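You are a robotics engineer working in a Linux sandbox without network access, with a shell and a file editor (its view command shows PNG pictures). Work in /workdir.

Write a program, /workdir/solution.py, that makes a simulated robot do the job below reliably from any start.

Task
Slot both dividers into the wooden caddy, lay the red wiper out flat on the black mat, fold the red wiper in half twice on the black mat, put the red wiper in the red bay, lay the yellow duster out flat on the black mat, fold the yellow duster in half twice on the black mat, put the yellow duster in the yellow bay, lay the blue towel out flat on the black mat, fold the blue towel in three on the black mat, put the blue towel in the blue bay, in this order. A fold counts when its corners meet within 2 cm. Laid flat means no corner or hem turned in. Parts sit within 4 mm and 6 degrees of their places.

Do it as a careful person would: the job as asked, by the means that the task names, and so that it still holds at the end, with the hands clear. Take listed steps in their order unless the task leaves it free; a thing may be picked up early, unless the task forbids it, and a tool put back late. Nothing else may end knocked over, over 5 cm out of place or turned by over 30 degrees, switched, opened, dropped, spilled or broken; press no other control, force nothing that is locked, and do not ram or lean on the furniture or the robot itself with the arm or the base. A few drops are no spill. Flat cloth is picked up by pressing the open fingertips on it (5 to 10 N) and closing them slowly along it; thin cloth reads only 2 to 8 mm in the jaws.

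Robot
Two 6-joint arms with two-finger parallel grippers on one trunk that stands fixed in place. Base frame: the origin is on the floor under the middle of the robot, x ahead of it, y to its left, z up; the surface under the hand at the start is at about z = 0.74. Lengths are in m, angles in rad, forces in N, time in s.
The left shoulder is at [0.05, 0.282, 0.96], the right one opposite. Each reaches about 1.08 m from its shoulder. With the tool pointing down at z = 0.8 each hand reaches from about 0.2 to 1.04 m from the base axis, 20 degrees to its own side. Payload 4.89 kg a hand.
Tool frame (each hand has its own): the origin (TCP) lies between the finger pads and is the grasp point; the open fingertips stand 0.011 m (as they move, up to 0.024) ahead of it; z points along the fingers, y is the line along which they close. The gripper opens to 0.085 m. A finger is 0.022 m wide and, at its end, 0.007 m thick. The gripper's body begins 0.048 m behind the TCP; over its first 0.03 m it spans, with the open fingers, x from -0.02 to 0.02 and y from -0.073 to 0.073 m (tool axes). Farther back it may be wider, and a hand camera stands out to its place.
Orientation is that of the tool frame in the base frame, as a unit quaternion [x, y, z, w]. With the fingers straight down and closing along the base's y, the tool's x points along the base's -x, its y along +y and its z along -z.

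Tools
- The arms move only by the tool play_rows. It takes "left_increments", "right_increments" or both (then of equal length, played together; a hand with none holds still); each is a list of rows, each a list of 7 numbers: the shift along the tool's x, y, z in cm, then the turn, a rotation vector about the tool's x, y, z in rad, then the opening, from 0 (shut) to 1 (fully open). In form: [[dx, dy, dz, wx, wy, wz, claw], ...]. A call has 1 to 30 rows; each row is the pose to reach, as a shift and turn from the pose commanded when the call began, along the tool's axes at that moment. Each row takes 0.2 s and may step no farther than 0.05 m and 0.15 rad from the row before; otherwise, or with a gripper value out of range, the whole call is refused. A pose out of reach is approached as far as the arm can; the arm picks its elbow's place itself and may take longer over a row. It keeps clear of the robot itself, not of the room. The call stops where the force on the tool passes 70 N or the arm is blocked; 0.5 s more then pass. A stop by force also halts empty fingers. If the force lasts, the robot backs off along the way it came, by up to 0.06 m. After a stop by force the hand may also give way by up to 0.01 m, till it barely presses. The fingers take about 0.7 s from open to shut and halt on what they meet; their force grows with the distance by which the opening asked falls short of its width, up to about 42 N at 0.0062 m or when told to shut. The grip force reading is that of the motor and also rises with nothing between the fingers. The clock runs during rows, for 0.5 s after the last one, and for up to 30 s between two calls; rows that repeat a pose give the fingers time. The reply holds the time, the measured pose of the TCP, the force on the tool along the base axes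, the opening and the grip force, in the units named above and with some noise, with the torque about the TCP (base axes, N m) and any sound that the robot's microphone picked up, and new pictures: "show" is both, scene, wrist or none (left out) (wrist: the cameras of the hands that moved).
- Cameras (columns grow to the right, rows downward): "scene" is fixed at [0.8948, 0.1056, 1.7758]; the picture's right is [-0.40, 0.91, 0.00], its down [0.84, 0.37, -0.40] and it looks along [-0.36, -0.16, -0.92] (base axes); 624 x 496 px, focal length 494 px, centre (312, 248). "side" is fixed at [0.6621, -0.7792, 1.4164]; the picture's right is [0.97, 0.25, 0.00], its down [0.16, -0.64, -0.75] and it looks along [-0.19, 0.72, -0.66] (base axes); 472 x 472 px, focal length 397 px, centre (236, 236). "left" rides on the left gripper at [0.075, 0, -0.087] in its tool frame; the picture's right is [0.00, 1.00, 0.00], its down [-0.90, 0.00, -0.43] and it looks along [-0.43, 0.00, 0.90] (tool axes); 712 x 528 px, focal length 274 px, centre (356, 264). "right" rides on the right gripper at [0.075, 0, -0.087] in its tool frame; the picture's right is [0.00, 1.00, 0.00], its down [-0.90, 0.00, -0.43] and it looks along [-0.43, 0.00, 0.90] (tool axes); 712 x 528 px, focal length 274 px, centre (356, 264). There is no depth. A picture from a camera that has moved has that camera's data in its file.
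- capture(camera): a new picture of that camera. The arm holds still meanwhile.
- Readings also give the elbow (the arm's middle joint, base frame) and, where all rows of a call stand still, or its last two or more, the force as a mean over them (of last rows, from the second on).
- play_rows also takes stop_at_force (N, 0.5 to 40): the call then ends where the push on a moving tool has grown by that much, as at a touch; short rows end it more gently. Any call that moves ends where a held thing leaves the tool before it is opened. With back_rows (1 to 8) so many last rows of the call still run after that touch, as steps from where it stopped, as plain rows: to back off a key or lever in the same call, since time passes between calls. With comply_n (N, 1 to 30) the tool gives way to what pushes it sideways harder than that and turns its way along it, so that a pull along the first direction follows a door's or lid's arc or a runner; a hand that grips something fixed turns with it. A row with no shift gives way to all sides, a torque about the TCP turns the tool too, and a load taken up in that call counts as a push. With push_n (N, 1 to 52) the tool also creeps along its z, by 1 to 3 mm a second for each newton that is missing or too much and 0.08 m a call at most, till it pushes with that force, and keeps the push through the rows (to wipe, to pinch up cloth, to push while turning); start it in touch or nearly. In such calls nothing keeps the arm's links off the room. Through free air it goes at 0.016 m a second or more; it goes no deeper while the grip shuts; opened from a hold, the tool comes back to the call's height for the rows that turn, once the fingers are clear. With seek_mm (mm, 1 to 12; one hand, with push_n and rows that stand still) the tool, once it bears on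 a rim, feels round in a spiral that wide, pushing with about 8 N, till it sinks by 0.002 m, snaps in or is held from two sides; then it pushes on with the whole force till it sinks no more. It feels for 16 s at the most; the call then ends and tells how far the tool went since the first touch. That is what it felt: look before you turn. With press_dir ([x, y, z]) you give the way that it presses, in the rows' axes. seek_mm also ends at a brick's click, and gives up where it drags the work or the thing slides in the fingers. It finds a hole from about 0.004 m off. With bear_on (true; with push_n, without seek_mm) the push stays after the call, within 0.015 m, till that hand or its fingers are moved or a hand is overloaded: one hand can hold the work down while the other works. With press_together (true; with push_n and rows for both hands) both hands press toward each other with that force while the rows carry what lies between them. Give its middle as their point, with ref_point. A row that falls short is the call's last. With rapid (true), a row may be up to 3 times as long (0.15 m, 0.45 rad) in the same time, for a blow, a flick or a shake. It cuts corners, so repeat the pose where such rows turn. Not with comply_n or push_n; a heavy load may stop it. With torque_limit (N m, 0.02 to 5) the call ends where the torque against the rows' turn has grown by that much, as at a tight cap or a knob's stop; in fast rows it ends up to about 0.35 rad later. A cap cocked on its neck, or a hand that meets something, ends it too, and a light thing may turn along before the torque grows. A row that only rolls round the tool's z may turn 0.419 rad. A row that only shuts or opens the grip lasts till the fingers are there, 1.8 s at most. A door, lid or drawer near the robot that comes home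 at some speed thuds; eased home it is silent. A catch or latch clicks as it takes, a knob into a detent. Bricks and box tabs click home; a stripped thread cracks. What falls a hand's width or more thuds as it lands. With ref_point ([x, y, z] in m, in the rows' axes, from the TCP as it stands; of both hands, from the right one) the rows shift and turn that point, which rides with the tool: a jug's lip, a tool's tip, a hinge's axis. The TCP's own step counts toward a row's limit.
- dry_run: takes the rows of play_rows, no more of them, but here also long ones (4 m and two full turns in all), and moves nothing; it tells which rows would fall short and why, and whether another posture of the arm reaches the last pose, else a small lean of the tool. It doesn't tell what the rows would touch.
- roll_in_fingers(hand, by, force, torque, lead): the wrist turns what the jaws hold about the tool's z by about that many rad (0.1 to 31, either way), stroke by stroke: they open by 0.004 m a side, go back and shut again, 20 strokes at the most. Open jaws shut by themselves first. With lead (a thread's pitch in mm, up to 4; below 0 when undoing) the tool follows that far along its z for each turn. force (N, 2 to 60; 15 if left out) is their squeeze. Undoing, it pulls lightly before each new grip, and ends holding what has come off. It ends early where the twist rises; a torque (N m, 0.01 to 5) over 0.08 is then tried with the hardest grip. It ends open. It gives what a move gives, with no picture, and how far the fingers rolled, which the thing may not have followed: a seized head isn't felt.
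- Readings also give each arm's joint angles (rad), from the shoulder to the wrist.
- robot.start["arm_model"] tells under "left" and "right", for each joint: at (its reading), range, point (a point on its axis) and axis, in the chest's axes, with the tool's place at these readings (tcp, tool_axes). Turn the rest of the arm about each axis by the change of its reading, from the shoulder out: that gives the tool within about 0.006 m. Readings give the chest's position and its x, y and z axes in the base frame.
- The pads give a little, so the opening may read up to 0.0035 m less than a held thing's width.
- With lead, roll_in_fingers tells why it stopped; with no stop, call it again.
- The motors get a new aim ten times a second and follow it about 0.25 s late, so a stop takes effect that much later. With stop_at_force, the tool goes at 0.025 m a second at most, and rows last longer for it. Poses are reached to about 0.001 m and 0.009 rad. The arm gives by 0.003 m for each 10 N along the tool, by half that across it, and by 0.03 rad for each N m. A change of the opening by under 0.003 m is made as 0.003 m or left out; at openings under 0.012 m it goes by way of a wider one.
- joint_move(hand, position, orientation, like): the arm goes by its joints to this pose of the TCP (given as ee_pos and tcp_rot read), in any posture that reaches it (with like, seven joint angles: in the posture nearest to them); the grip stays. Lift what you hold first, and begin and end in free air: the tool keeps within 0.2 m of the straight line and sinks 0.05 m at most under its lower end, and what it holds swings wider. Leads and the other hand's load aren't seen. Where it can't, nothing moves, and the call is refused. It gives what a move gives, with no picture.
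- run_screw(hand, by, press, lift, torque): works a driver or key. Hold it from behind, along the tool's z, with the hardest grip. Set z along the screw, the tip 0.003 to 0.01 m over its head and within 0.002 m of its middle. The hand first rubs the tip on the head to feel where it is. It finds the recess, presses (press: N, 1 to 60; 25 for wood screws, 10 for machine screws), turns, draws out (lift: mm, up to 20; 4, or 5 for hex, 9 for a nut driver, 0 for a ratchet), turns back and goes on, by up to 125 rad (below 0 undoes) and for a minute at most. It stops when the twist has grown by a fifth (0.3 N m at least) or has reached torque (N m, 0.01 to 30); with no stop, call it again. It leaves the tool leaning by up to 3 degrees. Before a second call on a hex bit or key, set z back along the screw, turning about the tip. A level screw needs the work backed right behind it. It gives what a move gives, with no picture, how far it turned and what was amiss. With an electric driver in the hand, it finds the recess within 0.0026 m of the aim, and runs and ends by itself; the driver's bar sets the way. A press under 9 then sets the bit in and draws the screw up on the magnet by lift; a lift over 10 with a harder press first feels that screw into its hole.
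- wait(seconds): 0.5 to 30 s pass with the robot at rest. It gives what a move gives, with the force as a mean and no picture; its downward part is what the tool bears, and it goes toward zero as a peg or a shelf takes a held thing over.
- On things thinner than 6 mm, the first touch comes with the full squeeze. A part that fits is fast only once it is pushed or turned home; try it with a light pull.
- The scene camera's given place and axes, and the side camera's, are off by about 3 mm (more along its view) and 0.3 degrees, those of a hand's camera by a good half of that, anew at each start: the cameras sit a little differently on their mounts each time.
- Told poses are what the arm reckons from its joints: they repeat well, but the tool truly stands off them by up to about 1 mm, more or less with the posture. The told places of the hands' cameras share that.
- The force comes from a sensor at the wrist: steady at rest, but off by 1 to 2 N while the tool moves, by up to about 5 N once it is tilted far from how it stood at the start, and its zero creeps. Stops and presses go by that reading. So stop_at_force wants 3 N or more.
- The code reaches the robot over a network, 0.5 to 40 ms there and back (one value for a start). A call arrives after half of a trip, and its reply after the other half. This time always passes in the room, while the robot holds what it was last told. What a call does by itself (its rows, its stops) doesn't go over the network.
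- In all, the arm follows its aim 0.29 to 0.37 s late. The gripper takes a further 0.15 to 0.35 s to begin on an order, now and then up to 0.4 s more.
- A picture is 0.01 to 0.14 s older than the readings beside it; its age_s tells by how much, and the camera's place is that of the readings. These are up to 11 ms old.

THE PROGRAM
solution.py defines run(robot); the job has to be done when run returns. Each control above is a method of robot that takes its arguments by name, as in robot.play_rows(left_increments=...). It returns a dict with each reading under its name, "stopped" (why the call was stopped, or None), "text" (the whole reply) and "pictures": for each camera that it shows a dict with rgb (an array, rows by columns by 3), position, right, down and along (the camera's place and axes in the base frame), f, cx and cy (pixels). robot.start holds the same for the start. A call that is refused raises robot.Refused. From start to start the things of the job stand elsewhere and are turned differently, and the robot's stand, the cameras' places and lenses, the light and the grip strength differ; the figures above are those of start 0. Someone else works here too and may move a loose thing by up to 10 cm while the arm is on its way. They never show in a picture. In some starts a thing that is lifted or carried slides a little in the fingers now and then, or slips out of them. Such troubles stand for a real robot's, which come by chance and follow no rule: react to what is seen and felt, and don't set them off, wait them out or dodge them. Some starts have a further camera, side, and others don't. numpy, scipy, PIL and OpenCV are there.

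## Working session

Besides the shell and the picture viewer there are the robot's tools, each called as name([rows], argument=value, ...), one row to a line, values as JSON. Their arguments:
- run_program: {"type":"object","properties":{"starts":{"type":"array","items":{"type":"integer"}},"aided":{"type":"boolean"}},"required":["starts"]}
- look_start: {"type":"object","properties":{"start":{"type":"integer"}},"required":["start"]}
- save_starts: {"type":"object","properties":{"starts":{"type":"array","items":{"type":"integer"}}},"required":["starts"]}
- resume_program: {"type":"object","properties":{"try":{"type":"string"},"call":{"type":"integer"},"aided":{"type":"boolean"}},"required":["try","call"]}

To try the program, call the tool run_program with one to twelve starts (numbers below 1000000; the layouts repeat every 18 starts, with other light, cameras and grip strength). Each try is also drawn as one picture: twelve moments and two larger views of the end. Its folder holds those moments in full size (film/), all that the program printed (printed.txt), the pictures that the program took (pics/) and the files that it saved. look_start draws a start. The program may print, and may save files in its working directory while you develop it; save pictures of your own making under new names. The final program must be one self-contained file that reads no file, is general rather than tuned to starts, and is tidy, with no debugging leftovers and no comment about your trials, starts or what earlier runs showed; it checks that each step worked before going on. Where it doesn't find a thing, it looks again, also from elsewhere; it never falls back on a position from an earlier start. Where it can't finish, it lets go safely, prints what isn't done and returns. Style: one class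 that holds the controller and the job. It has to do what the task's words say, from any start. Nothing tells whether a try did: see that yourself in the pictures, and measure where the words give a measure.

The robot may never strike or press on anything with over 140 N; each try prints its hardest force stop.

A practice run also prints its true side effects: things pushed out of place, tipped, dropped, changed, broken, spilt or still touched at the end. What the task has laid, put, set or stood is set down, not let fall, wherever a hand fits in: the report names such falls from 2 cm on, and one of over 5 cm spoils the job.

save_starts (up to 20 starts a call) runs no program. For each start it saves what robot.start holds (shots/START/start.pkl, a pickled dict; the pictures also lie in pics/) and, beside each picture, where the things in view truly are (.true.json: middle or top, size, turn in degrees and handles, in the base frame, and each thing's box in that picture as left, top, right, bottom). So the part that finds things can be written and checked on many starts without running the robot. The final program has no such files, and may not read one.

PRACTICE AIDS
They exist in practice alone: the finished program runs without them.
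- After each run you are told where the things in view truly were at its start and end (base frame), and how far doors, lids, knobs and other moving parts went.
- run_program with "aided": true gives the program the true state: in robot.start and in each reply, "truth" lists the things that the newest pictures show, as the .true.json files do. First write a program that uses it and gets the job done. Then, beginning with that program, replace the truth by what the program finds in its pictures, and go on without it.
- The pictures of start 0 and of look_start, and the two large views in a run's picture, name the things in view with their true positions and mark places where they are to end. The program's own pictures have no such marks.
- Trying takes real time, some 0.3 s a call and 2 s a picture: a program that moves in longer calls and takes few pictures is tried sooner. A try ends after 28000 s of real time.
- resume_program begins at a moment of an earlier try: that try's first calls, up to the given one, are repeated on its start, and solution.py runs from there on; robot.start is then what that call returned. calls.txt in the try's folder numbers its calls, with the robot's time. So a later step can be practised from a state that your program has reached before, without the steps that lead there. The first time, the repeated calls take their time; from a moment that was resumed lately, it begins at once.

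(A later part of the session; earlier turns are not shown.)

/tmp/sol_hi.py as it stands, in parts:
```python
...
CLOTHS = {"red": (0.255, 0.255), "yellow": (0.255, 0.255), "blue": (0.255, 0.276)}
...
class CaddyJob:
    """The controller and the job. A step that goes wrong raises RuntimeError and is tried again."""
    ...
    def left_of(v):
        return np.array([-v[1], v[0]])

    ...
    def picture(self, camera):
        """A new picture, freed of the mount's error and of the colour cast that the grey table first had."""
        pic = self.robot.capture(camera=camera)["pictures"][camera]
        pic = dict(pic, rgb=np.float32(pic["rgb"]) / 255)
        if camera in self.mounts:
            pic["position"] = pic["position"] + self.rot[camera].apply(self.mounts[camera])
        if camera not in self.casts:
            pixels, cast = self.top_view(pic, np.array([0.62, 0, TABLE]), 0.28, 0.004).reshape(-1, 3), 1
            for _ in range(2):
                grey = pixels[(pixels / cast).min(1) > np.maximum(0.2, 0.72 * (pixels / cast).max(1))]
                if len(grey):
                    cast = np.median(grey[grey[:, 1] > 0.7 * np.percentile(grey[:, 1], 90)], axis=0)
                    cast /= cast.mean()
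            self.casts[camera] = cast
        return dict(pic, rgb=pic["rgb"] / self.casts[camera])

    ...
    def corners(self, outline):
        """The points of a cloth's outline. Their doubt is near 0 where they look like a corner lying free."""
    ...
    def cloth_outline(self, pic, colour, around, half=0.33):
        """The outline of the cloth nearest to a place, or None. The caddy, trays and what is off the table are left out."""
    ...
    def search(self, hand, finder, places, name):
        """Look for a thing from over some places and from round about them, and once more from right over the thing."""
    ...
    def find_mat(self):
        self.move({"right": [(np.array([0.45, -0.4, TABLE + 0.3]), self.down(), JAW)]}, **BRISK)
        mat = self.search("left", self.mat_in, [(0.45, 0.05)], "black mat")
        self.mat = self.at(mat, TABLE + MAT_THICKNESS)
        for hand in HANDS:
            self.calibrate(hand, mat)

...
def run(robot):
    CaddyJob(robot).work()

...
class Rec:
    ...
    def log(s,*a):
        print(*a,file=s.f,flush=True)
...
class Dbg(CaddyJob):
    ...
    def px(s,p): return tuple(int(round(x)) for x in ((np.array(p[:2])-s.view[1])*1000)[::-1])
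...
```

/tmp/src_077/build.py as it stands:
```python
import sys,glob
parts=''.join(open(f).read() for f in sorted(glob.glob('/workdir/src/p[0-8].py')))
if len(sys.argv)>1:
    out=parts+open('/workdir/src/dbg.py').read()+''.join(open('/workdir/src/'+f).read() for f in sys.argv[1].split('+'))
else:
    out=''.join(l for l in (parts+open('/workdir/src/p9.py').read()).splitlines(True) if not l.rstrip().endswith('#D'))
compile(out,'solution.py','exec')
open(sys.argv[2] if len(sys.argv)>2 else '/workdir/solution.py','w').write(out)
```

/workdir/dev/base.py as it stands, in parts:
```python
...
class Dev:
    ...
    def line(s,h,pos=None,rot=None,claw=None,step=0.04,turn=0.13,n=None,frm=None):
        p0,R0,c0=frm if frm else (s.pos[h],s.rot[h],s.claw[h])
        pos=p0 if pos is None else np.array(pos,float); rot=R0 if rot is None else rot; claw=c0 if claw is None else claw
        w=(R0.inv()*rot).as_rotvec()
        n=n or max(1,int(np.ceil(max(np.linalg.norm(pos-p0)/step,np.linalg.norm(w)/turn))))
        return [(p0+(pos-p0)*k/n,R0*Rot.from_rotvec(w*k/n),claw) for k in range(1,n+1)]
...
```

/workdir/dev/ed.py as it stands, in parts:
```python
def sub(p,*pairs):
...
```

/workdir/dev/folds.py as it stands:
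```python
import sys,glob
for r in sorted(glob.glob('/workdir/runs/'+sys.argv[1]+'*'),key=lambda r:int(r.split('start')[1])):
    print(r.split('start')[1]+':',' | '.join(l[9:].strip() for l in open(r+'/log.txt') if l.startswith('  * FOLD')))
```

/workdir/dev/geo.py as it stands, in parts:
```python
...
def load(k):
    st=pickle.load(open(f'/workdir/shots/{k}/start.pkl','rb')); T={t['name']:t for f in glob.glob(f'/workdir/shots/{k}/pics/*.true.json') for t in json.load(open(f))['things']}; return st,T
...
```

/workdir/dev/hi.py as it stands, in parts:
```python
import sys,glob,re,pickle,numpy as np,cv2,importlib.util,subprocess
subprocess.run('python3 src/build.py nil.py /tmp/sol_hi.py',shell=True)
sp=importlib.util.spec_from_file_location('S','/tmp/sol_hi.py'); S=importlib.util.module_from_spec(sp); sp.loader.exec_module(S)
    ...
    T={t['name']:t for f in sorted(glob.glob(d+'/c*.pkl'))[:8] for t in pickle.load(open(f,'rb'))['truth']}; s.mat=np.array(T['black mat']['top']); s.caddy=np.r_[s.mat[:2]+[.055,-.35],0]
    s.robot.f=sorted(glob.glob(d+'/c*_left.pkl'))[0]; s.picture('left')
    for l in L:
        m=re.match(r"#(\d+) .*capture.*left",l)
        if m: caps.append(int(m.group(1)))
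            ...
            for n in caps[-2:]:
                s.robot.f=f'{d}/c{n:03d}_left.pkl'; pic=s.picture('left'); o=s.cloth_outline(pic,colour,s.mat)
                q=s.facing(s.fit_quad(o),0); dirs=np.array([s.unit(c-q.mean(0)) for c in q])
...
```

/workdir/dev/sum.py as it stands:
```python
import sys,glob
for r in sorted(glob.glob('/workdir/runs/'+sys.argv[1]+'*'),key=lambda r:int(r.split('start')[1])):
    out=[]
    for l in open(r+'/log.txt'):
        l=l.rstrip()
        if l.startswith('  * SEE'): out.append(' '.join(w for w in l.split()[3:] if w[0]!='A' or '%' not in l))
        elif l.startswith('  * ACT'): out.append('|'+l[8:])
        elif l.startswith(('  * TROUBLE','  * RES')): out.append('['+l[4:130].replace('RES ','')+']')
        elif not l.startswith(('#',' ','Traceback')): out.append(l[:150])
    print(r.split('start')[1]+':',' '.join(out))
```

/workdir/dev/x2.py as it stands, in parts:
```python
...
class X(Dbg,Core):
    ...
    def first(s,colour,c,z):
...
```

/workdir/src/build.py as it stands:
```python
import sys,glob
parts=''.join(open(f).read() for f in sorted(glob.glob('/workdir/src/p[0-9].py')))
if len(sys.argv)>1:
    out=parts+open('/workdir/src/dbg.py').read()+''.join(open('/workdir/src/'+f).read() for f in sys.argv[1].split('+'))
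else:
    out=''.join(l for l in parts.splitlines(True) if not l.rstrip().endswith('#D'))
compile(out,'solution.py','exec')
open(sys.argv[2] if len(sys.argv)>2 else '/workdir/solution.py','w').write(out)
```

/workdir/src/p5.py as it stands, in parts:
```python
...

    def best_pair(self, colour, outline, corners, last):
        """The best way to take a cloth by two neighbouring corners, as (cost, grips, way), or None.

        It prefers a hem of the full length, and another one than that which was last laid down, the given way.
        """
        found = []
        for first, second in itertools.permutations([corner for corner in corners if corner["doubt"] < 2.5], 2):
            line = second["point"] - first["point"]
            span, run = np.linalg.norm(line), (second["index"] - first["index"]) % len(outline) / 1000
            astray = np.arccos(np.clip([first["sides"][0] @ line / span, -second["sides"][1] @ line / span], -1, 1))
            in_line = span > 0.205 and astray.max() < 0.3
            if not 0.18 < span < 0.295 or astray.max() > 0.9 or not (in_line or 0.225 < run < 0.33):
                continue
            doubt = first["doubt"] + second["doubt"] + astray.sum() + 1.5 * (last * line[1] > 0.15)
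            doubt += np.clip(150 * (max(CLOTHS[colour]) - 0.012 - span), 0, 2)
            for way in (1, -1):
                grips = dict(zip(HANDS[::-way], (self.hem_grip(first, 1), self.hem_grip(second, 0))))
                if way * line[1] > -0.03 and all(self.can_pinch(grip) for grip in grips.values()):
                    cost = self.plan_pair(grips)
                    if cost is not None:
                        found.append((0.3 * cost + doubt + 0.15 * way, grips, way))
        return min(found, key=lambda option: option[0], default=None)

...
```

```bash
cd /workdir; cat dev/flat.py | head -20; python3 dev/flat.py 136 | sed -E 's/\[TROUBLE the corners of the [a-z]+ cloth do not meet\]/XX/g; s/\[TROUBLE no second corner[^]]*\]/N2/g' | cut -c1-1300
```

```text
import sys,subprocess,re
for l in subprocess.run(['python3','/workdir/dev/sum.py',sys.argv[1]],capture_output=True,text=True).stdout.split('\n'):
    l=re.sub(r'\[(over|A|B|in) [^\]]*\] |\[\[.*?\]\] |\[done long \d+\] ','',l); l=re.sub(r'TROUBLE the corners.*?meet','X',l); l=l.replace('TROUBLE a pose is out of reach','REACH').replace('TROUBLE no second corner of the cloth could be taken','NO2')
    l=re.sub(r' n0\.[0-9]','-',l); l=re.sub(r' (o[\d./]+|n[\d.]+|d\d+|F-?\d+\??|b-?\d+|!)(?= |$)','',l); l=re.sub(r' \|Lo\d+','l',l); l=re.sub(r' \|Sh\d+','h',l); l=re.sub(r'\|s\d:\d+ ','s',l); l=l.replace('%','').replace('|','').replace('P ','P')
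    print(l[:700])
54: [done short 149] 22 Slh 85 P96 s99 99 s99 99 [flat 295] 52 26 [done red 412] 27 Slh 96 s99 99 s98 98 s98 98 P97 97 s99 99 [flat 595] 53 25 [X] 25 Slh 38 Sh 87 Sh 38 Sh 88 Sh 91 P78 Sh 84 Sh 39 Slh 84 P85 Sh-h 87 P92 s93 s94 s96 s96 s95 s94 P92 s96 s96 s96 s96 s96 s97 P95 s97 s96 Sh 33 Slh 45 Sh 35 Sh
55: [TROUBLE something slipped out of the fingers] [done short 198] 25 Sl-h 61 P95 P98 s99 99 [flat 352] 53 26 [done red 470] 26 Sh 96 s98 s97 97 s100 100 s100 100 [flat 586] 51 26 [done yellow 703] 33 Sh 47 Sh 95 Sh 92 P90 P85 Sh 91 P94 P93 Sh 95 Sh 78 P76 Sh-h-hlh 78 P95 Sh 43 Sh 70 P87 P98 s94 s94 Sh 37 Sh 72 Slh 95 S
56: [done short 150] 27 Slh 92 P94 P94 P95 Sh 97 97 s99 99 s99 99 [flat 416] 51 25 [X] 25 Sllhh-h 85 P97 s94 s96 96 s98 98 s99 99 s99 99 [flat 781] 51 [X] 51 Sllhll-l [NO2] 21 Slh-h 72 P96 s97 s97 97 s98 98 s98 98 s98 98 s98 98 P95 s96 96 s96 96 s4:-0 98 98 s97 97 s98 98 s98 98 P94 s96 s96 s96 Sh 91 P96 s98 98 s99 99 s98 98 s98 98 [flat 1574] 52 26 [X] 26 Slh-h 83 P
57: [TROUBLE the long divider does not go in as it is held] [TROUBLE the long divider does not go in as it is held] [done short 302] 30 Slh 72 P98 s96 s95 P97 s98 s98 98 s100 100 s99 99 [flat 540] 52 27 [done red 659] 32 Sh 33 Sh 92 s98 s98 s98 s97 P88 P90 s95 s96 s96 96 P96 s97 97 s98 98 s98 98 s99 99 [flat 1017] 51 26 [X] 26 Slh 85 P95 95 s96 96 s97 97 s97 97 s99 99 s98 98 s100 100 [flat 1302] 50 [X] 50 Sllh 80 P91 Shh 46 Sh-h 68 Sh 96 Sh 72 Sh
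61: [done short 156] 24 Slh 70 P77 Sh 49 Sllh 86 P94 P[REACH] 94 P[REACH] 94 Sh 70 Sh 77 Sh 64 P85 P85 P84 Sh 72 P78 Slh 46 Sllh 69 Sh 85 P93 s95 s98 98 s97 97 [flat 1163] 53 26 [X] 26 Sllh-h 82 Sh 42 Sh 43 Sh 58 Sh 91 P89 Sh 79 P72 Sh 83 P
62: [done short 151] 24 Slh 45 Sh 42 Sh 42 Sl-lh-h 44 Sllh 85 P82 P81 Sh 47 Sh 49 Slh 82 P81 P80 P79 Sh 96 s96 s96 96 s96 96 s96 96 s96 96 s96 P92 s92 s95 s95 s97 97 s97 97 P91 s96 s97 s98 s98 P96 s96 s97 s96 s96 s96 Sh 95 s97 s97 97 s97 s98 98 [flat 1456] 49 25 [done red 1576] 23 Sh-h 97 s98 98 s99 99 [flat 1684] 50 26 [X] 26 Sl
63: [done short 157] 21 Slh 53 Sllh 98 98 s100 100 s100 100 [flat 397] 53 25 [done red 519] 23 Sh 96 s97 97 s100 100 [flat 610] 51 26 [X] 26 Slh 68 P95 s96 s97 97 s99 99 s100 100 s99 99 [flat 892] 52 25 [done yellow 1011] 29 S 30 Sh 83 P100 Sh 98 Sh 79 P99 Sh 97 Sh 98 s100 s99 s100 s99 P100 s97 97 s98 s98 s97 P99 99 s98 98 s4:-2 97 97 s99 99 s100 100 s99 99 [flat 1614] 37 [done blue 1695]
64: [done short 146] 25 Slh 80 P90 P98 98 s99 99 s99 99 s98 98 P99 s99 s99 s99 s100 100 [flat 418] 51 26 [X] 26 Sllh 77 Sh 47 Sh 45 Sh 68 Slh 85 P96 96 s98 98 [flat 902] 49 25 [X] 25 Sllhlll [NO2] 29 Slh-h 70 Sh 70 Sh-h 98 P97 97 s97 97 s98 98 [flat 1471] 50 27 [X] 27 Slh 94 P93 P94 Sh 47 Sh
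66: [done short 148] 29 Slh 99 P98 98 s100 100 [flat 290] 53 26 [done red 410] 28 Sh 96 96 s98 98 s98 98 [flat 493] 50 25 [done yellow 612] 26 Sh 89 P96 s97 s97 s95 s95 P97 P96 s97 s96 s96 s97 s97 s95 Sh 78 P96 s99 99 s99 99 s100 100 [flat 999] 36 [done blue 1073]
67: [done short 149] 22 Slh 80 Sh-h 89 Sh 72 P98 98 s99 99 s100 100 [flat 434] 53 [X] 53 Sllh 91 P98 98 s99 99 s100 100 [flat 642] 50 27 [X] 27 Sllhlh 84 P97 s98 98 s99 99 [flat 961] 50 26 [X] 26 Sllhlll [NO2] 33 Sh 80 P95 s95 95 s98 98 s97 97 [flat 1377] 49 27 [X] 27 Sllhlll [NO2] 26 Sllh 87 P
68: [done short 150] 31 Sh 99 99 s100 100 [flat 221] 53 26 [done red 338] 23 Sh 55 Sh 95 s97 s98 98 s98 98 s99 99 [flat 507] 52 26 [done yellow 619] 25 Sh 79 P97 P98 98 s99 99 [flat 745] 36 [X] 36 Sl-lh-h-lh [NO2]- 31 Sh 95 P96 96 s97 97 [flat 1052] 35 [done blue 1125]
71: [done short 146] 20 Slh 62 P90 Sh 56 Sh 88 P93 s96 s99 99 s99 99 [flat 457] 52 26 [done red 572] 31 Sh 49 Sh 96 s98 98 P95 s96 96 s97 97 s98 98 [flat 776] 51 25 [X] 25 Sllh 50 Slh 42 Sh 58 P79 Sh 91 s95 s97 97 s98 98 s98 98 [flat 1238] 51 24 [done yellow 1352] 25 Sh 51 Sh 98 98 s100 100 [flat 1480] 37 [done blue 1550]
```

```bash
cd /workdir; python3 dev/folds.py 136 | cut -c1-260
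```

```text
54: air L-2,-2 R-1,0 | down L-2,0 R0,2 h18 | Q258/128/256/128 a3 o2.9/2.0 d234 F1 L-2,0 R0,1 h11 | air 0,3 4,0 -2,1 -2,-5 | down -4,-6 -1,4 5,0 -1,2 =11 h34 | Q126/134/132/128 a4 o2.4 o4.0 -3,-6 -1,4 5,0 0,2 =11 h23 | air 2,2 2,6 -5,0 0,-8 | down -4,-2 1,1 3,1
55: air L-3,-4 R-2,-8 | down L4,3 R3,1 h19 | Q257/127/256/128 a2 o2.6/2.6 d231 F2 L5,4 R2,1 h9 | air -4,0 -4,5 5,1 2,-5 | down -6,1 8,3 -3,-12 0,7 =21 h34 | Q126/131/131/133 a3 o2.9 o3.8 -6,2 8,3 -4,-12 0,8 =22 h19 | air 0,3 -5,9 7,2 -3,-14 | down -4,6 -1,-9 6
56: air L3,9 R-2,8 | down L-2,-6 R8,-7 h19 | Q258/125/261/131 a6 o2.5/2.9 d235 F2 L-3,-5 R-7,7 h18 | air -2,0 -6,8 5,-2 2,-6 | down -8,2 4,-2 0,4 4,-4 =16 h35 | Q124/125/133/136 a8 o2.9 o4.0 -8,2 4,-2 0,4 4,-4 =16 h26 | air L0,-10 R-1,-6 | down L1,-6 R2,-8 h18
57: air L2,2 R-4,-1 | down L6,3 R2,-1 h19 | Q257/130/257/127 a2 o2.9/2.9 d235 F2 L4,3 R2,-1 h11 | air 4,-4 0,-2 -4,5 0,2 | down -9,3 0,3 7,-3 2,-2 =18 h34 | Q123/129/132/131 a4 o2.3 o4.9 -9,3 0,3 7,-3 1,-2 =18 h25 | air 5,-3 -5,-1 -2,5 3,-2 | down -4,4 4,0 6,-
61: air L1,3 R-4,0 | down L3,4 R4,0 h19 | Q259/129/253/126 a2 o2.7/2.4 d238 F2 L2,4 R4,-1 h12 | air -6,5 7,-5 7,1 -9,-1 | down -6,4 -3,-14 12,6 -4,4 =26 h30 | Q126/130/128/146 a3 o4.1 o3.7 -5,4 -3,-13 12,5 -3,3 =25 h27
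62: air L1,2 R-11,-11 | down L2,4 R-10,-13 h19 | Q256/126/255/126 a2 o2.9/2.9 d234 F2 L2,4 R-11,-13 h10 | air 6,2 6,3 -1,5 -11,-9 | down -12,-12 4,5 8,3 0,5 =25 h34 | Q126/129/130/134 a3 o3.2 o3.6 -12,-12 5,4 8,2 0,5 =24 h17 | air 7,4 4,4 -6,7 -5,-14 | down -1
63: air L-1,2 R1,-3 | down L3,-1 R1,-2 h18 | Q256/129/258/125 a2 o2.6/2.6 d236 F1 L1,-2 R2,-2 h9 | air 4,1 -2,-5 -5,8 4,-3 | down 2,2 -6,-10 -1,10 5,0 =21 h31 | Q127/129/131/134 a5 o4.0 o4.0 2,2 -6,-11 5,-1 -1,9 =21 h20 | air 4,2 0,-10 -8,10 3,-2 | down -4,-4 
64: air L1,2 R7,8 | down L0,0 R-5,-11 h20 | Q256/126/259/129 a4 o2.4/2.8 d234 F1 L0,0 R-7,-10 h10 | air -2,3 -10,-4 6,4 6,-4 | down -14,-11 4,4 8,-1 0,8 =25 h36 | Q125/129/132/137 a5 o2.4 o3.6 -13,-11 5,4 9,-1 0,7 =24 h18 | air L3,-5 R6,-4 | down L-3,-3 R0,3 h
66: air L0,1 R1,3 | down L1,-1 R1,-1 h19 | Q257/127/259/129 a2 o2.4/2.8 d233 F1 L1,0 R0,-1 h10 | air -4,4 -2,-4 2,0 4,0 | down -8,2 0,1 5,-2 3,-2 =14 h36 | Q125/129/133/133 a3 o2.8 o4.8 -8,2 0,1 5,-2 2,-2 =14 h16 | air 0,3 -4,-4 0,2 4,0 | down -4,2 2,0 3,0 -2,
67: air L-1,13 R26,-13 | down L0,13 R25,-14 h19 | Q260/120/261/143 a7 o2.9/2.9 d233 F2 L-2,15 R29,-13 h13 | air L0,4 R-2,4 | down L2,-1 R2,-1 h19 | Q257/126/259/130 a2 o2.3/2.9 d232 F2 L1,0 R2,-2 h11 | air -5,6 -1,-3 4,-4 1,1 | down -3,-5 4,-4 3,1 -4,7 =16 h36
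68: air L0,0 R0,-3 | down L0,-1 R3,-2 h18 | Q256/127/258/129 a2 o2.4/2.9 d234 F0 L0,-1 R3,-3 h9 | air -5,2 1,0 5,0 -2,-2 | down -9,-1 2,-2 5,3 1,0 =15 h34 | Q125/132/129/131 a3 o2.9 o4.3 -9,-2 2,-1 5,3 1,0 =15 h21 | air -5,6 2,0 6,-2 -4,-4 | down -6,4 4,-1 8,-
71: air L-2,2 R-3,4 | down L4,2 R7,-2 h19 | Q259/127/254/128 a2 o2.9/2.3 d234 F1 L3,2 R5,-3 h12 | air -3,5 -3,-6 3,-4 4,4 | down -5,-7 3,-3 5,3 -2,6 =14 h33 | Q127/130/129/135 a4 o4.0 o4.4 -5,-7 3,-3 5,3 -3,6 =14 h19 | air -8,8 0,-4 4,-4 4,0 | down -4,0 3,-2 5
```

```bash
cd /workdir; cat dev/vv.py; python3 dev/vv.py 10 190 136_start54:400:1050 136_start55:440:1020; for d in runs/136_*; do echo -n "${d#*start}: "; grep -E "\* (FOLD (Q|BAY)|TROUBLE the corn)" $d/log.txt | sed -E 's/  \* FOLD //; s/  \* TROUBLE.*/XX/; s/ o[0-9.]+\/[0-9.]+ d[0-9]+ F[-0-9?]+//; s/( -?[0-9]+,-?[0-9]+){4} =/ =/; s/ h[0-9]+//' | tr '\n' '|'; echo; done
```

```text
import glob,sys,cv2,numpy as np
cols,w=int(sys.argv[1]),int(sys.argv[2]); I=[]
for a in sys.argv[3:]:
    r,lo,hi=(a.split(':')+['0','9999'])[:3] if a.count(':')==2 else (a,0,9999)
    for f in sorted(glob.glob(f'/workdir/runs/{r}/v[0-9]*.jpg'),key=lambda f:int(f.split('/v')[-1][:-4])):
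        if int(lo)<=int(f.split('/v')[-1][:-4])<=int(hi):
            im=cv2.imread(f); c=cv2.resize(im[140:520,140:520],(w,w),interpolation=cv2.INTER_AREA)
            cv2.putText(c,r.split('start')[1]+':'+f.split('/v')[-1][:-4],(2,12),0,.4,(0,255,255),1,cv2.LINE_AA); I.append(c)
I+=[I[0]*0]*(-len(I)%cols)
cv2.imwrite('/workdir/dev/m.png',np.vstack([np.hstack(I[i:i+cols]) for i in range(0,len(I),cols)]))
54: Q258/128/256/128 a3 L-2,0 R0,1|Q126/134/132/128 a4 o2.4 o4.0 =11|BAY o3.5 =9|Q257/128/257/127 a3 L2,3 R1,-3|Q122/128/141/129 a9 o2.0 o2.4 =16|XX|
55: Q257/127/256/128 a2 L5,4 R2,1|Q126/131/131/133 a3 o2.9 o3.8 =22|BAY o3.5 =18|Q256/130/254/126 a3 L-1,3 R2,1|Q124/129/131/134 a3 o2.6 o2.9 =10|BAY o2.9 =10|
56: Q258/125/261/131 a6 L-3,-5 R-7,7|Q124/125/133/136 a8 o2.9 o4.0 =16|XX|Q257/127/261/127 a6 L0,-5 R-1,-8|XX|Q257/128/260/128 a3 L0,-2 R6,-6|Q125/132/140/135 a7 o2.5 o4.0 =36|XX|
57: Q257/130/257/127 a2 L4,3 R2,-1|Q123/129/132/131 a4 o2.3 o4.9 =18|BAY o3.6 =16|Q260/127/253/126 a5 L-1,-2 R1,-2|Q120/123/133/154 a27 o2.9 o6.8 =60|XX|Q257/127/257/128 a7 L5,-2 R6,-3|XX|
61: Q259/129/253/126 a2 L2,4 R4,-1|Q126/130/128/146 a3 o4.1 o3.7 =25|XX|
62: Q256/126/255/126 a2 L2,4 R-11,-13|Q126/129/130/134 a3 o3.2 o3.6 =24|BAY o3.2 =22|Q257/129/253/127 a2 L-1,-3 R2,2|Q121/126/138/134 a6 o2.2 o2.5 =26|XX|
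63: Q256/129/258/125 a2 L1,-2 R2,-2|Q127/129/131/134 a5 o4.0 o4.0 =21|BAY o3.6 =12|Q254/130/257/127 a3 L-2,-6 R9,-2|Q124/130/136/132 a8 o2.0 o3.6 =23|XX|Q256/129/256/128 a3 L0,2 R-2,2|Q124/128/130/132 a4 o2.0 o2.6 =62|BAY o2.6 =55|Q282/90/282/90 a3 o2.6/2.6 -44,-136 36,-134 41,133 -32,138|BAY o5.3 124,-45 118,32 -134,34 -108,-20|
64: Q256/126/259/129 a4 L0,0 R-7,-10|Q125/129/132/137 a5 o2.4 o3.6 =24|XX|Q257/128/256/125 a3 L-3,-3 R0,3|Q131/128/123/129 a10 o2.8 o3.2 =20|XX|Q255/127/254/129 a3 L-3,-3 R-1,0|Q121/128/143/139 a11 o2.8 o4.1 =22|XX|
66: Q257/127/259/129 a2 L1,0 R0,-1|Q125/129/133/133 a3 o2.8 o4.8 =14|BAY o4.0 =11|Q251/129/253/125 a6 L-1,2 R4,3|Q127/128/126/128 a2 o2.0 o2.4 =16|BAY o2.4 =9|Q280/89/284/93 a3 o2.4/2.4 32,-138 -47,-136 -30,140 44,134|BAY o4.4 124,32 138,-32 -130,-36 -132,36|
67: Q260/120/261/143 a7 L-2,15 R29,-13|XX|Q257/126/259/130 a2 L1,0 R2,-2|Q123/130/137/134 a7 o2.9 o4.0 =17|XX|Q257/128/261/128 a3 L0,-4 R3,-2|Q130/138/143/115 a12 o2.3 o4.0 =54|XX|Q257/126/255/126 a2 L1,0 R0,0|Q123/131/152/123 a13 o2.9 o4.0 =28|XX|
68: Q256/127/258/129 a2 L0,-1 R3,-3|Q125/132/129/131 a3 o2.9 o4.3 =15|BAY o3.6 =16|Q255/130/257/126 a2 L-2,-1 R2,1|Q123/129/132/131 a4 o2.4 o2.9 =11|BAY o3.2 =14|Q279/92/289/92 a2 o2.4/2.9 -35,137 43,134 35,-136 -44,-136|XX|Q282/92/285/92 a4 o2.9/2.9 37,-139 -38,-135 -37,138 37,135|BAY o5.3 136,36 136,-38 -138,-36 -136,38|
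71: Q259/127/254/128 a2 L3,2 R5,-3|Q127/130/129/135 a4 o4.0 o4.4 =14|BAY o3.2 =11|Q256/128/257/128 a2 L0,2 R1,0|Q124/128/136/129 a5 o2.0 o2.3 =20|XX|Q255/129/254/127 a3 L0,-2 R0,-5|Q129/121/131/131 a4 o2.0 o2.3 =23|BAY o2.3 =16|Q282/90/285/92 a2 o2.3/2.3 50,134 -30,139 -46,-135 26,-137|BAY o5.6 -136,44 -131,-34 131,-40 135,32|
```

View /workdir/dev/m.png

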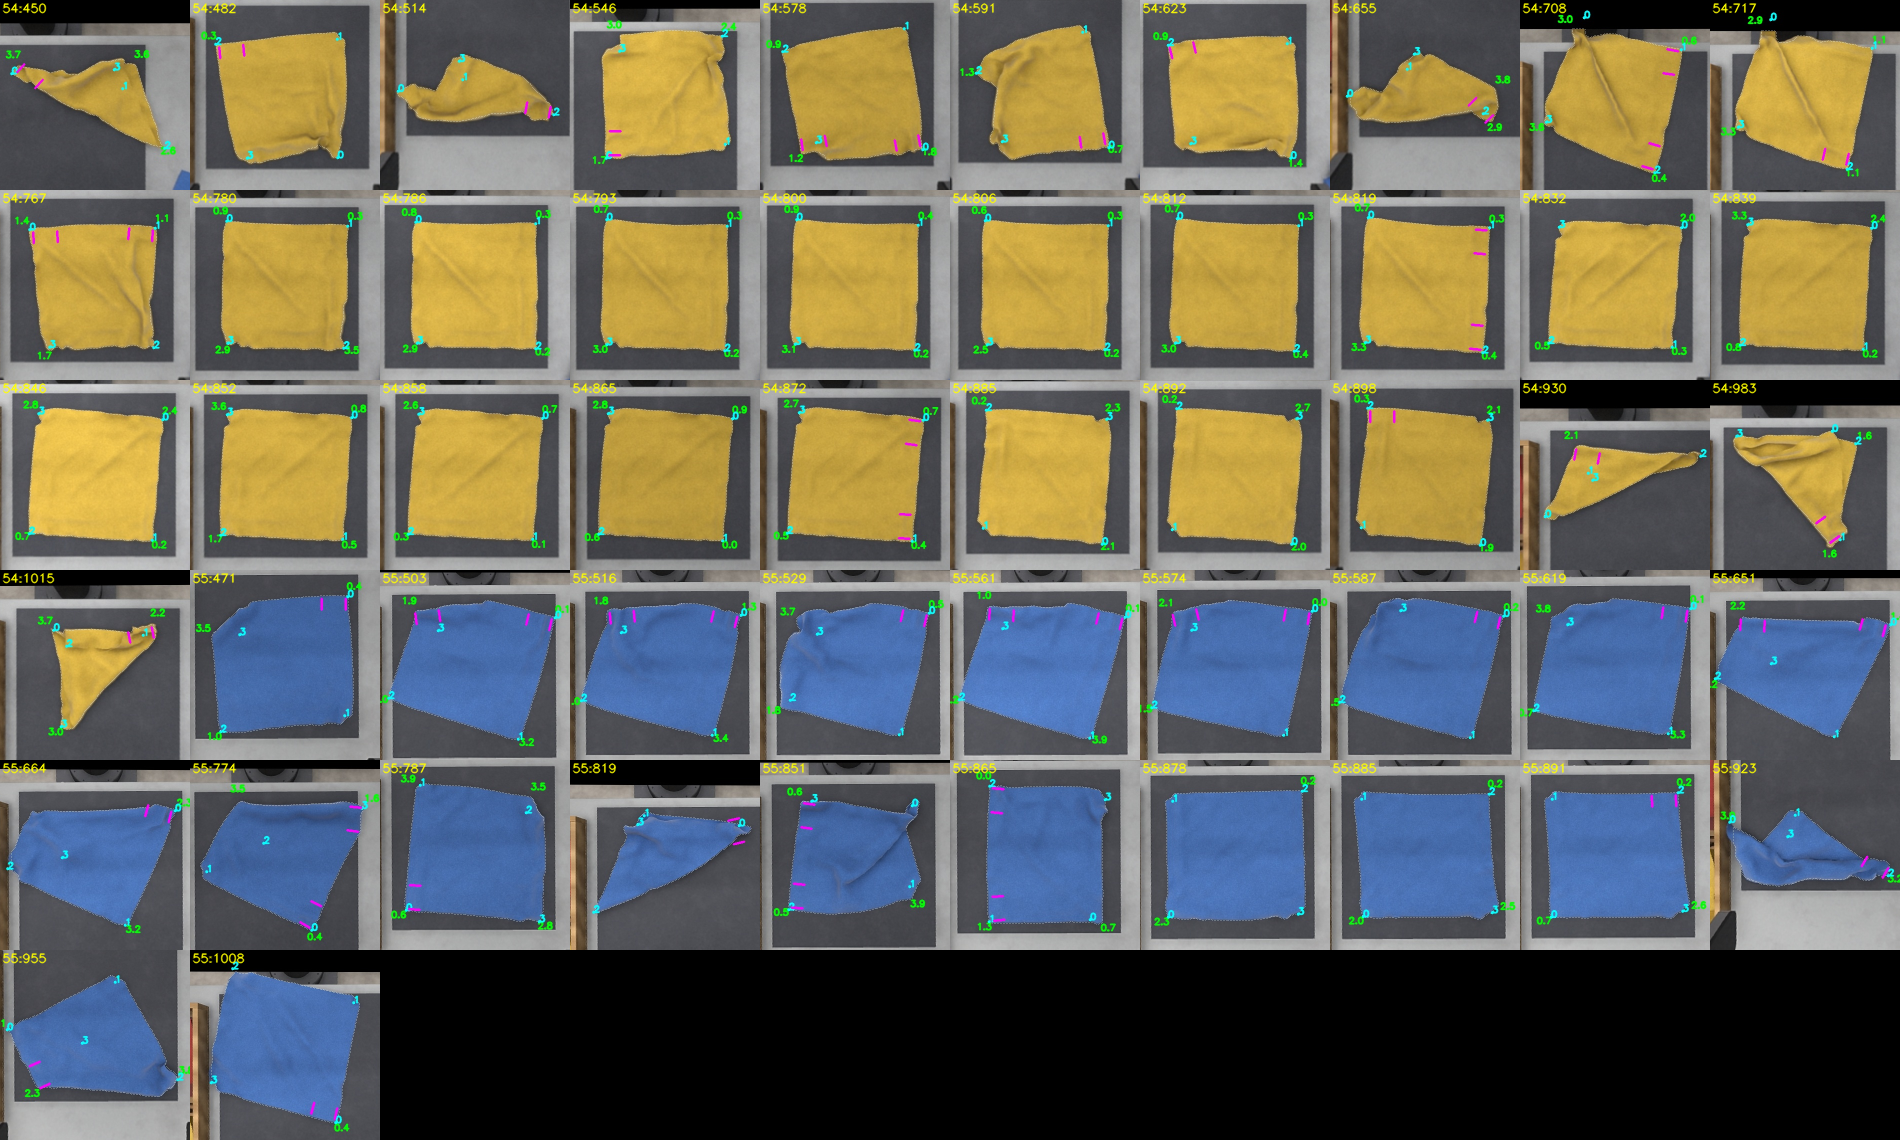

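```bash
cd /workdir; cat > dev/pk.py <<'EOF'
import glob,re,sys,cv2,numpy as np
I=[]
for d in sorted(glob.glob(f'runs/{sys.argv[1]}_*')):
    n=0; L=open(d+'/log.txt').read().split('\n')
    for i,l in enumerate(L):
        m=re.match(r'#(\d+)',l)
        if m: n=int(m.group(1))
        if '* truth' in l: T=np.array(eval(l[l.index('[['):]))
        if re.search(r'FOLD Q1',l):
            D=lambda a,b:np.linalg.norm(T[a]-T[b])*1000
            adj=max(D(0,1),D(1,2),D(2,3),D(3,0)); dia=max(D(0,2),D(1,3))
            im=cv2.imread(f'{d}/f{n:03d}.jpg')[160:500,160:500]; im=cv2.resize(im,(270,270),interpolation=cv2.INTER_AREA)
            cv2.putText(im,f"{d.split('start')[1]}:{n} {adj:.0f}/{dia:.0f}"+(' X' if 'TROUBLE' in L[i+1] else ''),(3,264),0,.6,(0,255,255),2,cv2.LINE_AA); I.append(im)
I+=[I[0]*0]*(-len(I)%7)
cv2.imwrite('dev/m.png',np.vstack([np.hstack(I[i:i+7]) for i in range(0,len(I),7)]))
EOF
python3 dev/pk.py 136
```

```text
(no output)
```

View /workdir/dev/m.png

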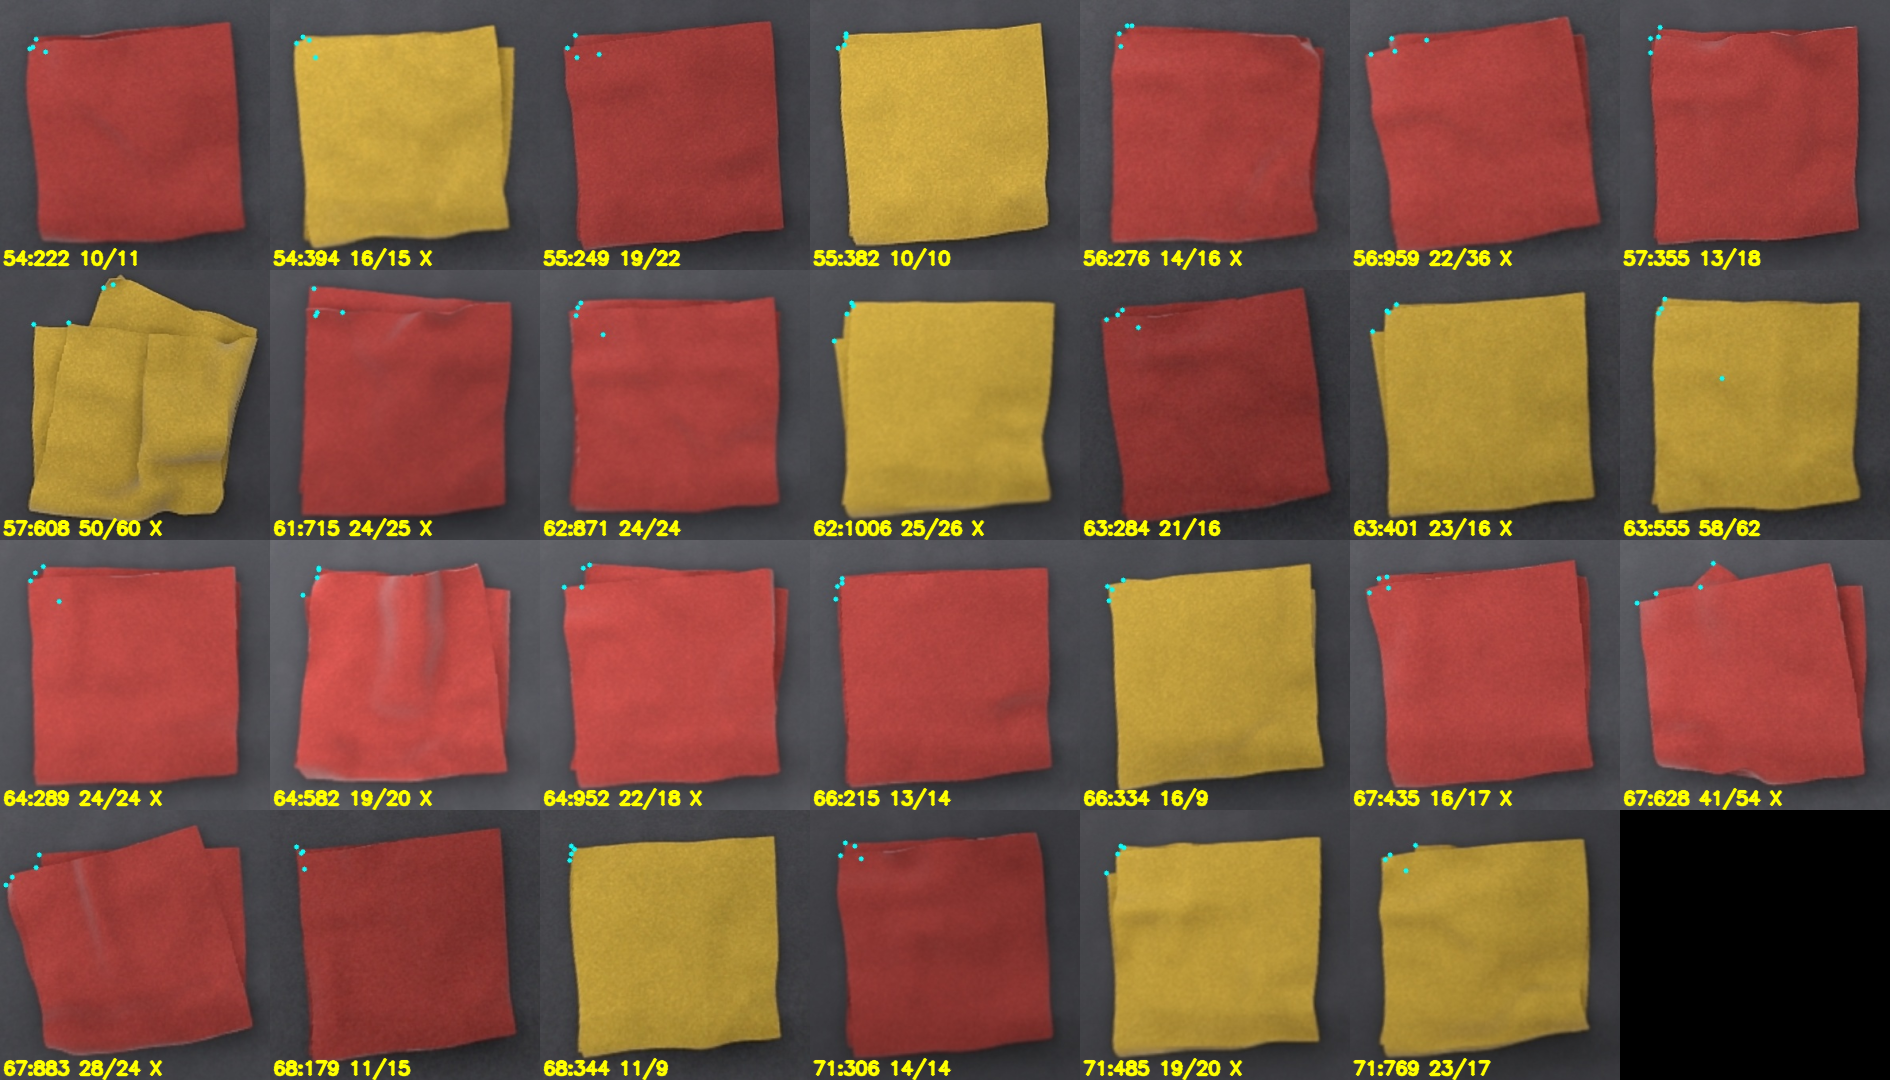

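```bash
cd /workdir; cat > dev/np.py <<'EOF'
import sys,glob,re,pickle,numpy as np,cv2,importlib.util,subprocess,os
subprocess.run('python3 src/build.py nil.py /tmp/sol_hi.py',shell=True)
sp=importlib.util.spec_from_file_location('S','/tmp/sol_hi.py'); S=importlib.util.module_from_spec(sp); sp.loader.exec_module(S)
sys.path.insert(0,'dev'); from geo import load
def one(d):
    out=[]; k=int(d.split('start')[1]); start,T=load(k%18)
    class R:
        def capture(q,camera):
            p=pickle.load(open(q.f,'rb'))['pic']; p['rgb']=cv2.imdecode(p['rgb'],1); return {'pictures':{camera:p}}
    r=R(); r.start=start; s=S.CaddyJob(r); s.mounts={}; s.mat=np.array(T['black mat']['top']); s.caddy=np.r_[s.mat[:2]+[.055,-.35],0]
    r.f=sorted(glob.glob(d+'/c*_left.pkl'))[0]; s.picture('left'); np_=0
    for l in open(d+'/log.txt'):
        m=re.match(r"#(\d+) .*capture.*left",l)
        if m: n=int(m.group(1))
        m=re.match(r"  \* SEE (\w+).* A(\d+)",l)
        if m: colour,A=m.group(1),int(m.group(2))
        if 'ACT P' in l: np_+=1
        if l.strip()=='* ACT S':
            share=A/1e4/np.prod(S.CLOTHS[colour])
            if share>.74 and np_<3:
                r.f=f'{d}/c{n:03d}_left.pkl'; o=s.cloth_outline(s.picture('left'),colour,s.mat); cs=s.corners(o); p=s.best_pair(colour,o,cs,0)
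                im=np.ascontiguousarray(s.view[0][...,::-1]*255).clip(0,255).astype(np.uint8); px=lambda p:tuple(int(x) for x in ((p[:2]-s.view[1])*1000)[::-1])
                for c in cs: cv2.putText(im,'%.1f'%c['doubt'],px(c['point']-[0,.02]),0,.8,(0,255,0),2)
                for g in p[1].values() if p else []:
                    for w in(1,-1):
                        f=g['point']+w*0.024*g['out']; nn=s.left_of(g['out'])*0.011; cv2.line(im,px(f-nn),px(f+nn),(255,0,255),4)
                im=cv2.resize(im[130:530,130:530],(210,210),interpolation=cv2.INTER_AREA); cv2.putText(im,f'{k}:{n} {share:.2f}'+(f' {p[0]:.1f}' if p else ''),(25,105),0,.5,(255,255,255),1,cv2.LINE_AA); out.append(im)
            np_=0
    return out
import multiprocessing as mp
I=sum(mp.Pool(6).map(one,sorted(glob.glob('runs/136_*'))),[]); print(len(I)); I+=[I[0]*0]*(-len(I)%9)
cv2.imwrite('dev/m.png',np.vstack([np.hstack(I[i:i+9]) for i in range(0,len(I),9)]))
EOF
python3 - <<'EOF'
import sys; sys.path.insert(0,'dev')
from ed import sub
sub('p3.py' if 'def best_pair' in open('src/p3.py').read() else 'p5.py','if corner["doubt"] < 2.5], 2)','if corner["doubt"] < 6], 2)',
'''                continue
            doubt = first["doubt"]''','''                continue
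            if span < 0.226 and max(first["doubt"], second["doubt"]) > 2.5:
                continue
            doubt = first["doubt"]''')
EOF
time python3 dev/np.py; for d in runs/136_*; do echo -n "${d#*start}: "; grep -E "\* (FLAT|HIGH|RES flat|FOLD Q2[56])" $d/log.txt | grep -B2 -A1 "RES flat" | grep -v -E "RES|^--" | sed -E 's/  \* (FLAT|HIGH) //; s/  \* FOLD.* L/ => L/; s/ h[0-9]+$/ |/; s/, /,/g' | tr '\n' ' '; echo; done
```

```text
31
54: [5,3,4,3,9,3] [4,0,1,4] 3 [4,1,1,4]  => L-2,0 R0,1 | [4,3,3,5,7,5] [2,1,2,5] 2 [2,1,2,5]  => L2,3 R1,-3 | 
55: [6,3,4,5,8,5] [4,1,3,2] 3 [4,3,3,2]  => L5,4 R2,1 | [5,2,3,3,7,3] [1,3,5,0] 3 [1,3,5,0]  => L-1,3 R2,1 | 
56: [4,6,2,3,4,7] [3,4,1,1] 3 [3,4,1,1]  => L-3,-5 R-7,7 | [4,1,0,4,2,5] [2,2,1,2] 2 [2,2,1,5]  => L0,-5 R-1,-8 | [2,1,5,7,6,5] [3,2,3,0] 3 [3,8,3,0]  => L0,-2 R6,-6 | 
57: [3,4,3,4,3,8] [4,1,1,0] 2 [4,1,1,0]  => L4,3 R2,-1 | [4,5,3,1,7,3] [3,4,0,0] 3 [3,4,0,7]  => L-1,-2 R1,-2 | [3,0,1,4,3,3] [3,2,1,2] 3 [3,4,7,2]  => L5,-2 R6,-3 | 
61: [5,3,3,10,7,9] [5,0,0,2] 4 [5,0,5,2]  => L2,4 R4,-1 | 
62: [2,4,8,9,7,11] [1,0,0,8] 5 [1,3,0,8]  => L2,4 R-11,-13 | [3,4,2,2,3,5] [2,3,3,0] 3 [2,3,3,0]  => L-1,-3 R2,2 | 
63: [2,3,3,4,5,4] [3,4,0,2] 3 [3,4,0,2]  => L1,-2 R2,-2 | [3,4,3,1,4,4] [2,5,3,0] 3 [2,5,3,0]  => L-2,-6 R9,-2 | [4,1,4,2,8,0] [2,3,2,0] 3 [2,3,2,6]  => L0,2 R-2,2 | [0,0,4,2,4,0] [3,1,1,3] 2 [7,2,1,3] 
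64: [3,3,10,6,5,10] [2,1,3,8] 5 [2,1,3,8]  => L0,0 R-7,-10 | [5,6,3,4,5,9] [3,5,3,0] 3 [3,5,3,4]  => L-3,-3 R0,3 | [4,4,5,0,5,4] [2,4,0,1] 4 [2,4,0,2]  => L-3,-3 R-1,0 | 
66: [5,4,2,3,3,7] [2,4,2,3] 3 [2,4,2,3]  => L1,0 R0,-1 | [6,9,2,1,7,5] [1,4,3,0] 3 [3,4,3,0]  => L-1,2 R4,3 | [2,1,2,2,5,0] [2,3,1,2] 2 [2,3,1,2] 
67: [3,7,4,1,7,4] [1,2,2,2] 3 [1,2,2,2]  => L-2,15 R29,-13 | [5,6,2,3,5,6] [2,1,3,3] 3 [2,1,3,3]  => L1,0 R2,-2 | [5,7,4,3,6,8] [3,3,3,1] 2 [3,3,3,1]  => L0,-4 R3,-2 | [6,4,4,4,6,6] [3,0,0,2] 2 [3,5,0,2]  => L1,0 R0,0 | 
68: [2,3,4,2,3,6] [4,1,2,1] 3 [4,1,2,1]  => L0,-1 R3,-3 | [4,4,2,1,3,5] [4,3,3,0] 4 [4,3,3,0]  => L-2,-1 R2,1 | [5,4,0,1,4,3] [3,2,3,3] 4 [3,2,3,3] [2,10,4,7,8,8] [0,4,6,4] 4 [1,10,3,1,5,6] [1,3,5,4] 3 [1,3,5,4] 
71: [3,1,6,2,6,3] [3,3,0,3] 2 [3,3,0,3]  => L3,2 R5,-3 | [8,9,3,1,8,8] [1,6,3,2] 4 [1,6,3,3]  => L0,2 R1,0 | [6,7,7,3,7,9] [1,2,4,4] 6 [6,5,4,4]  => L0,-2 R0,-5 | [0,4,3,0,2,2] [3,2,4,1] 3 [3,2,4,1] 
real	0m2.498s
user	0m3.711s
sys	0m0.613s
```

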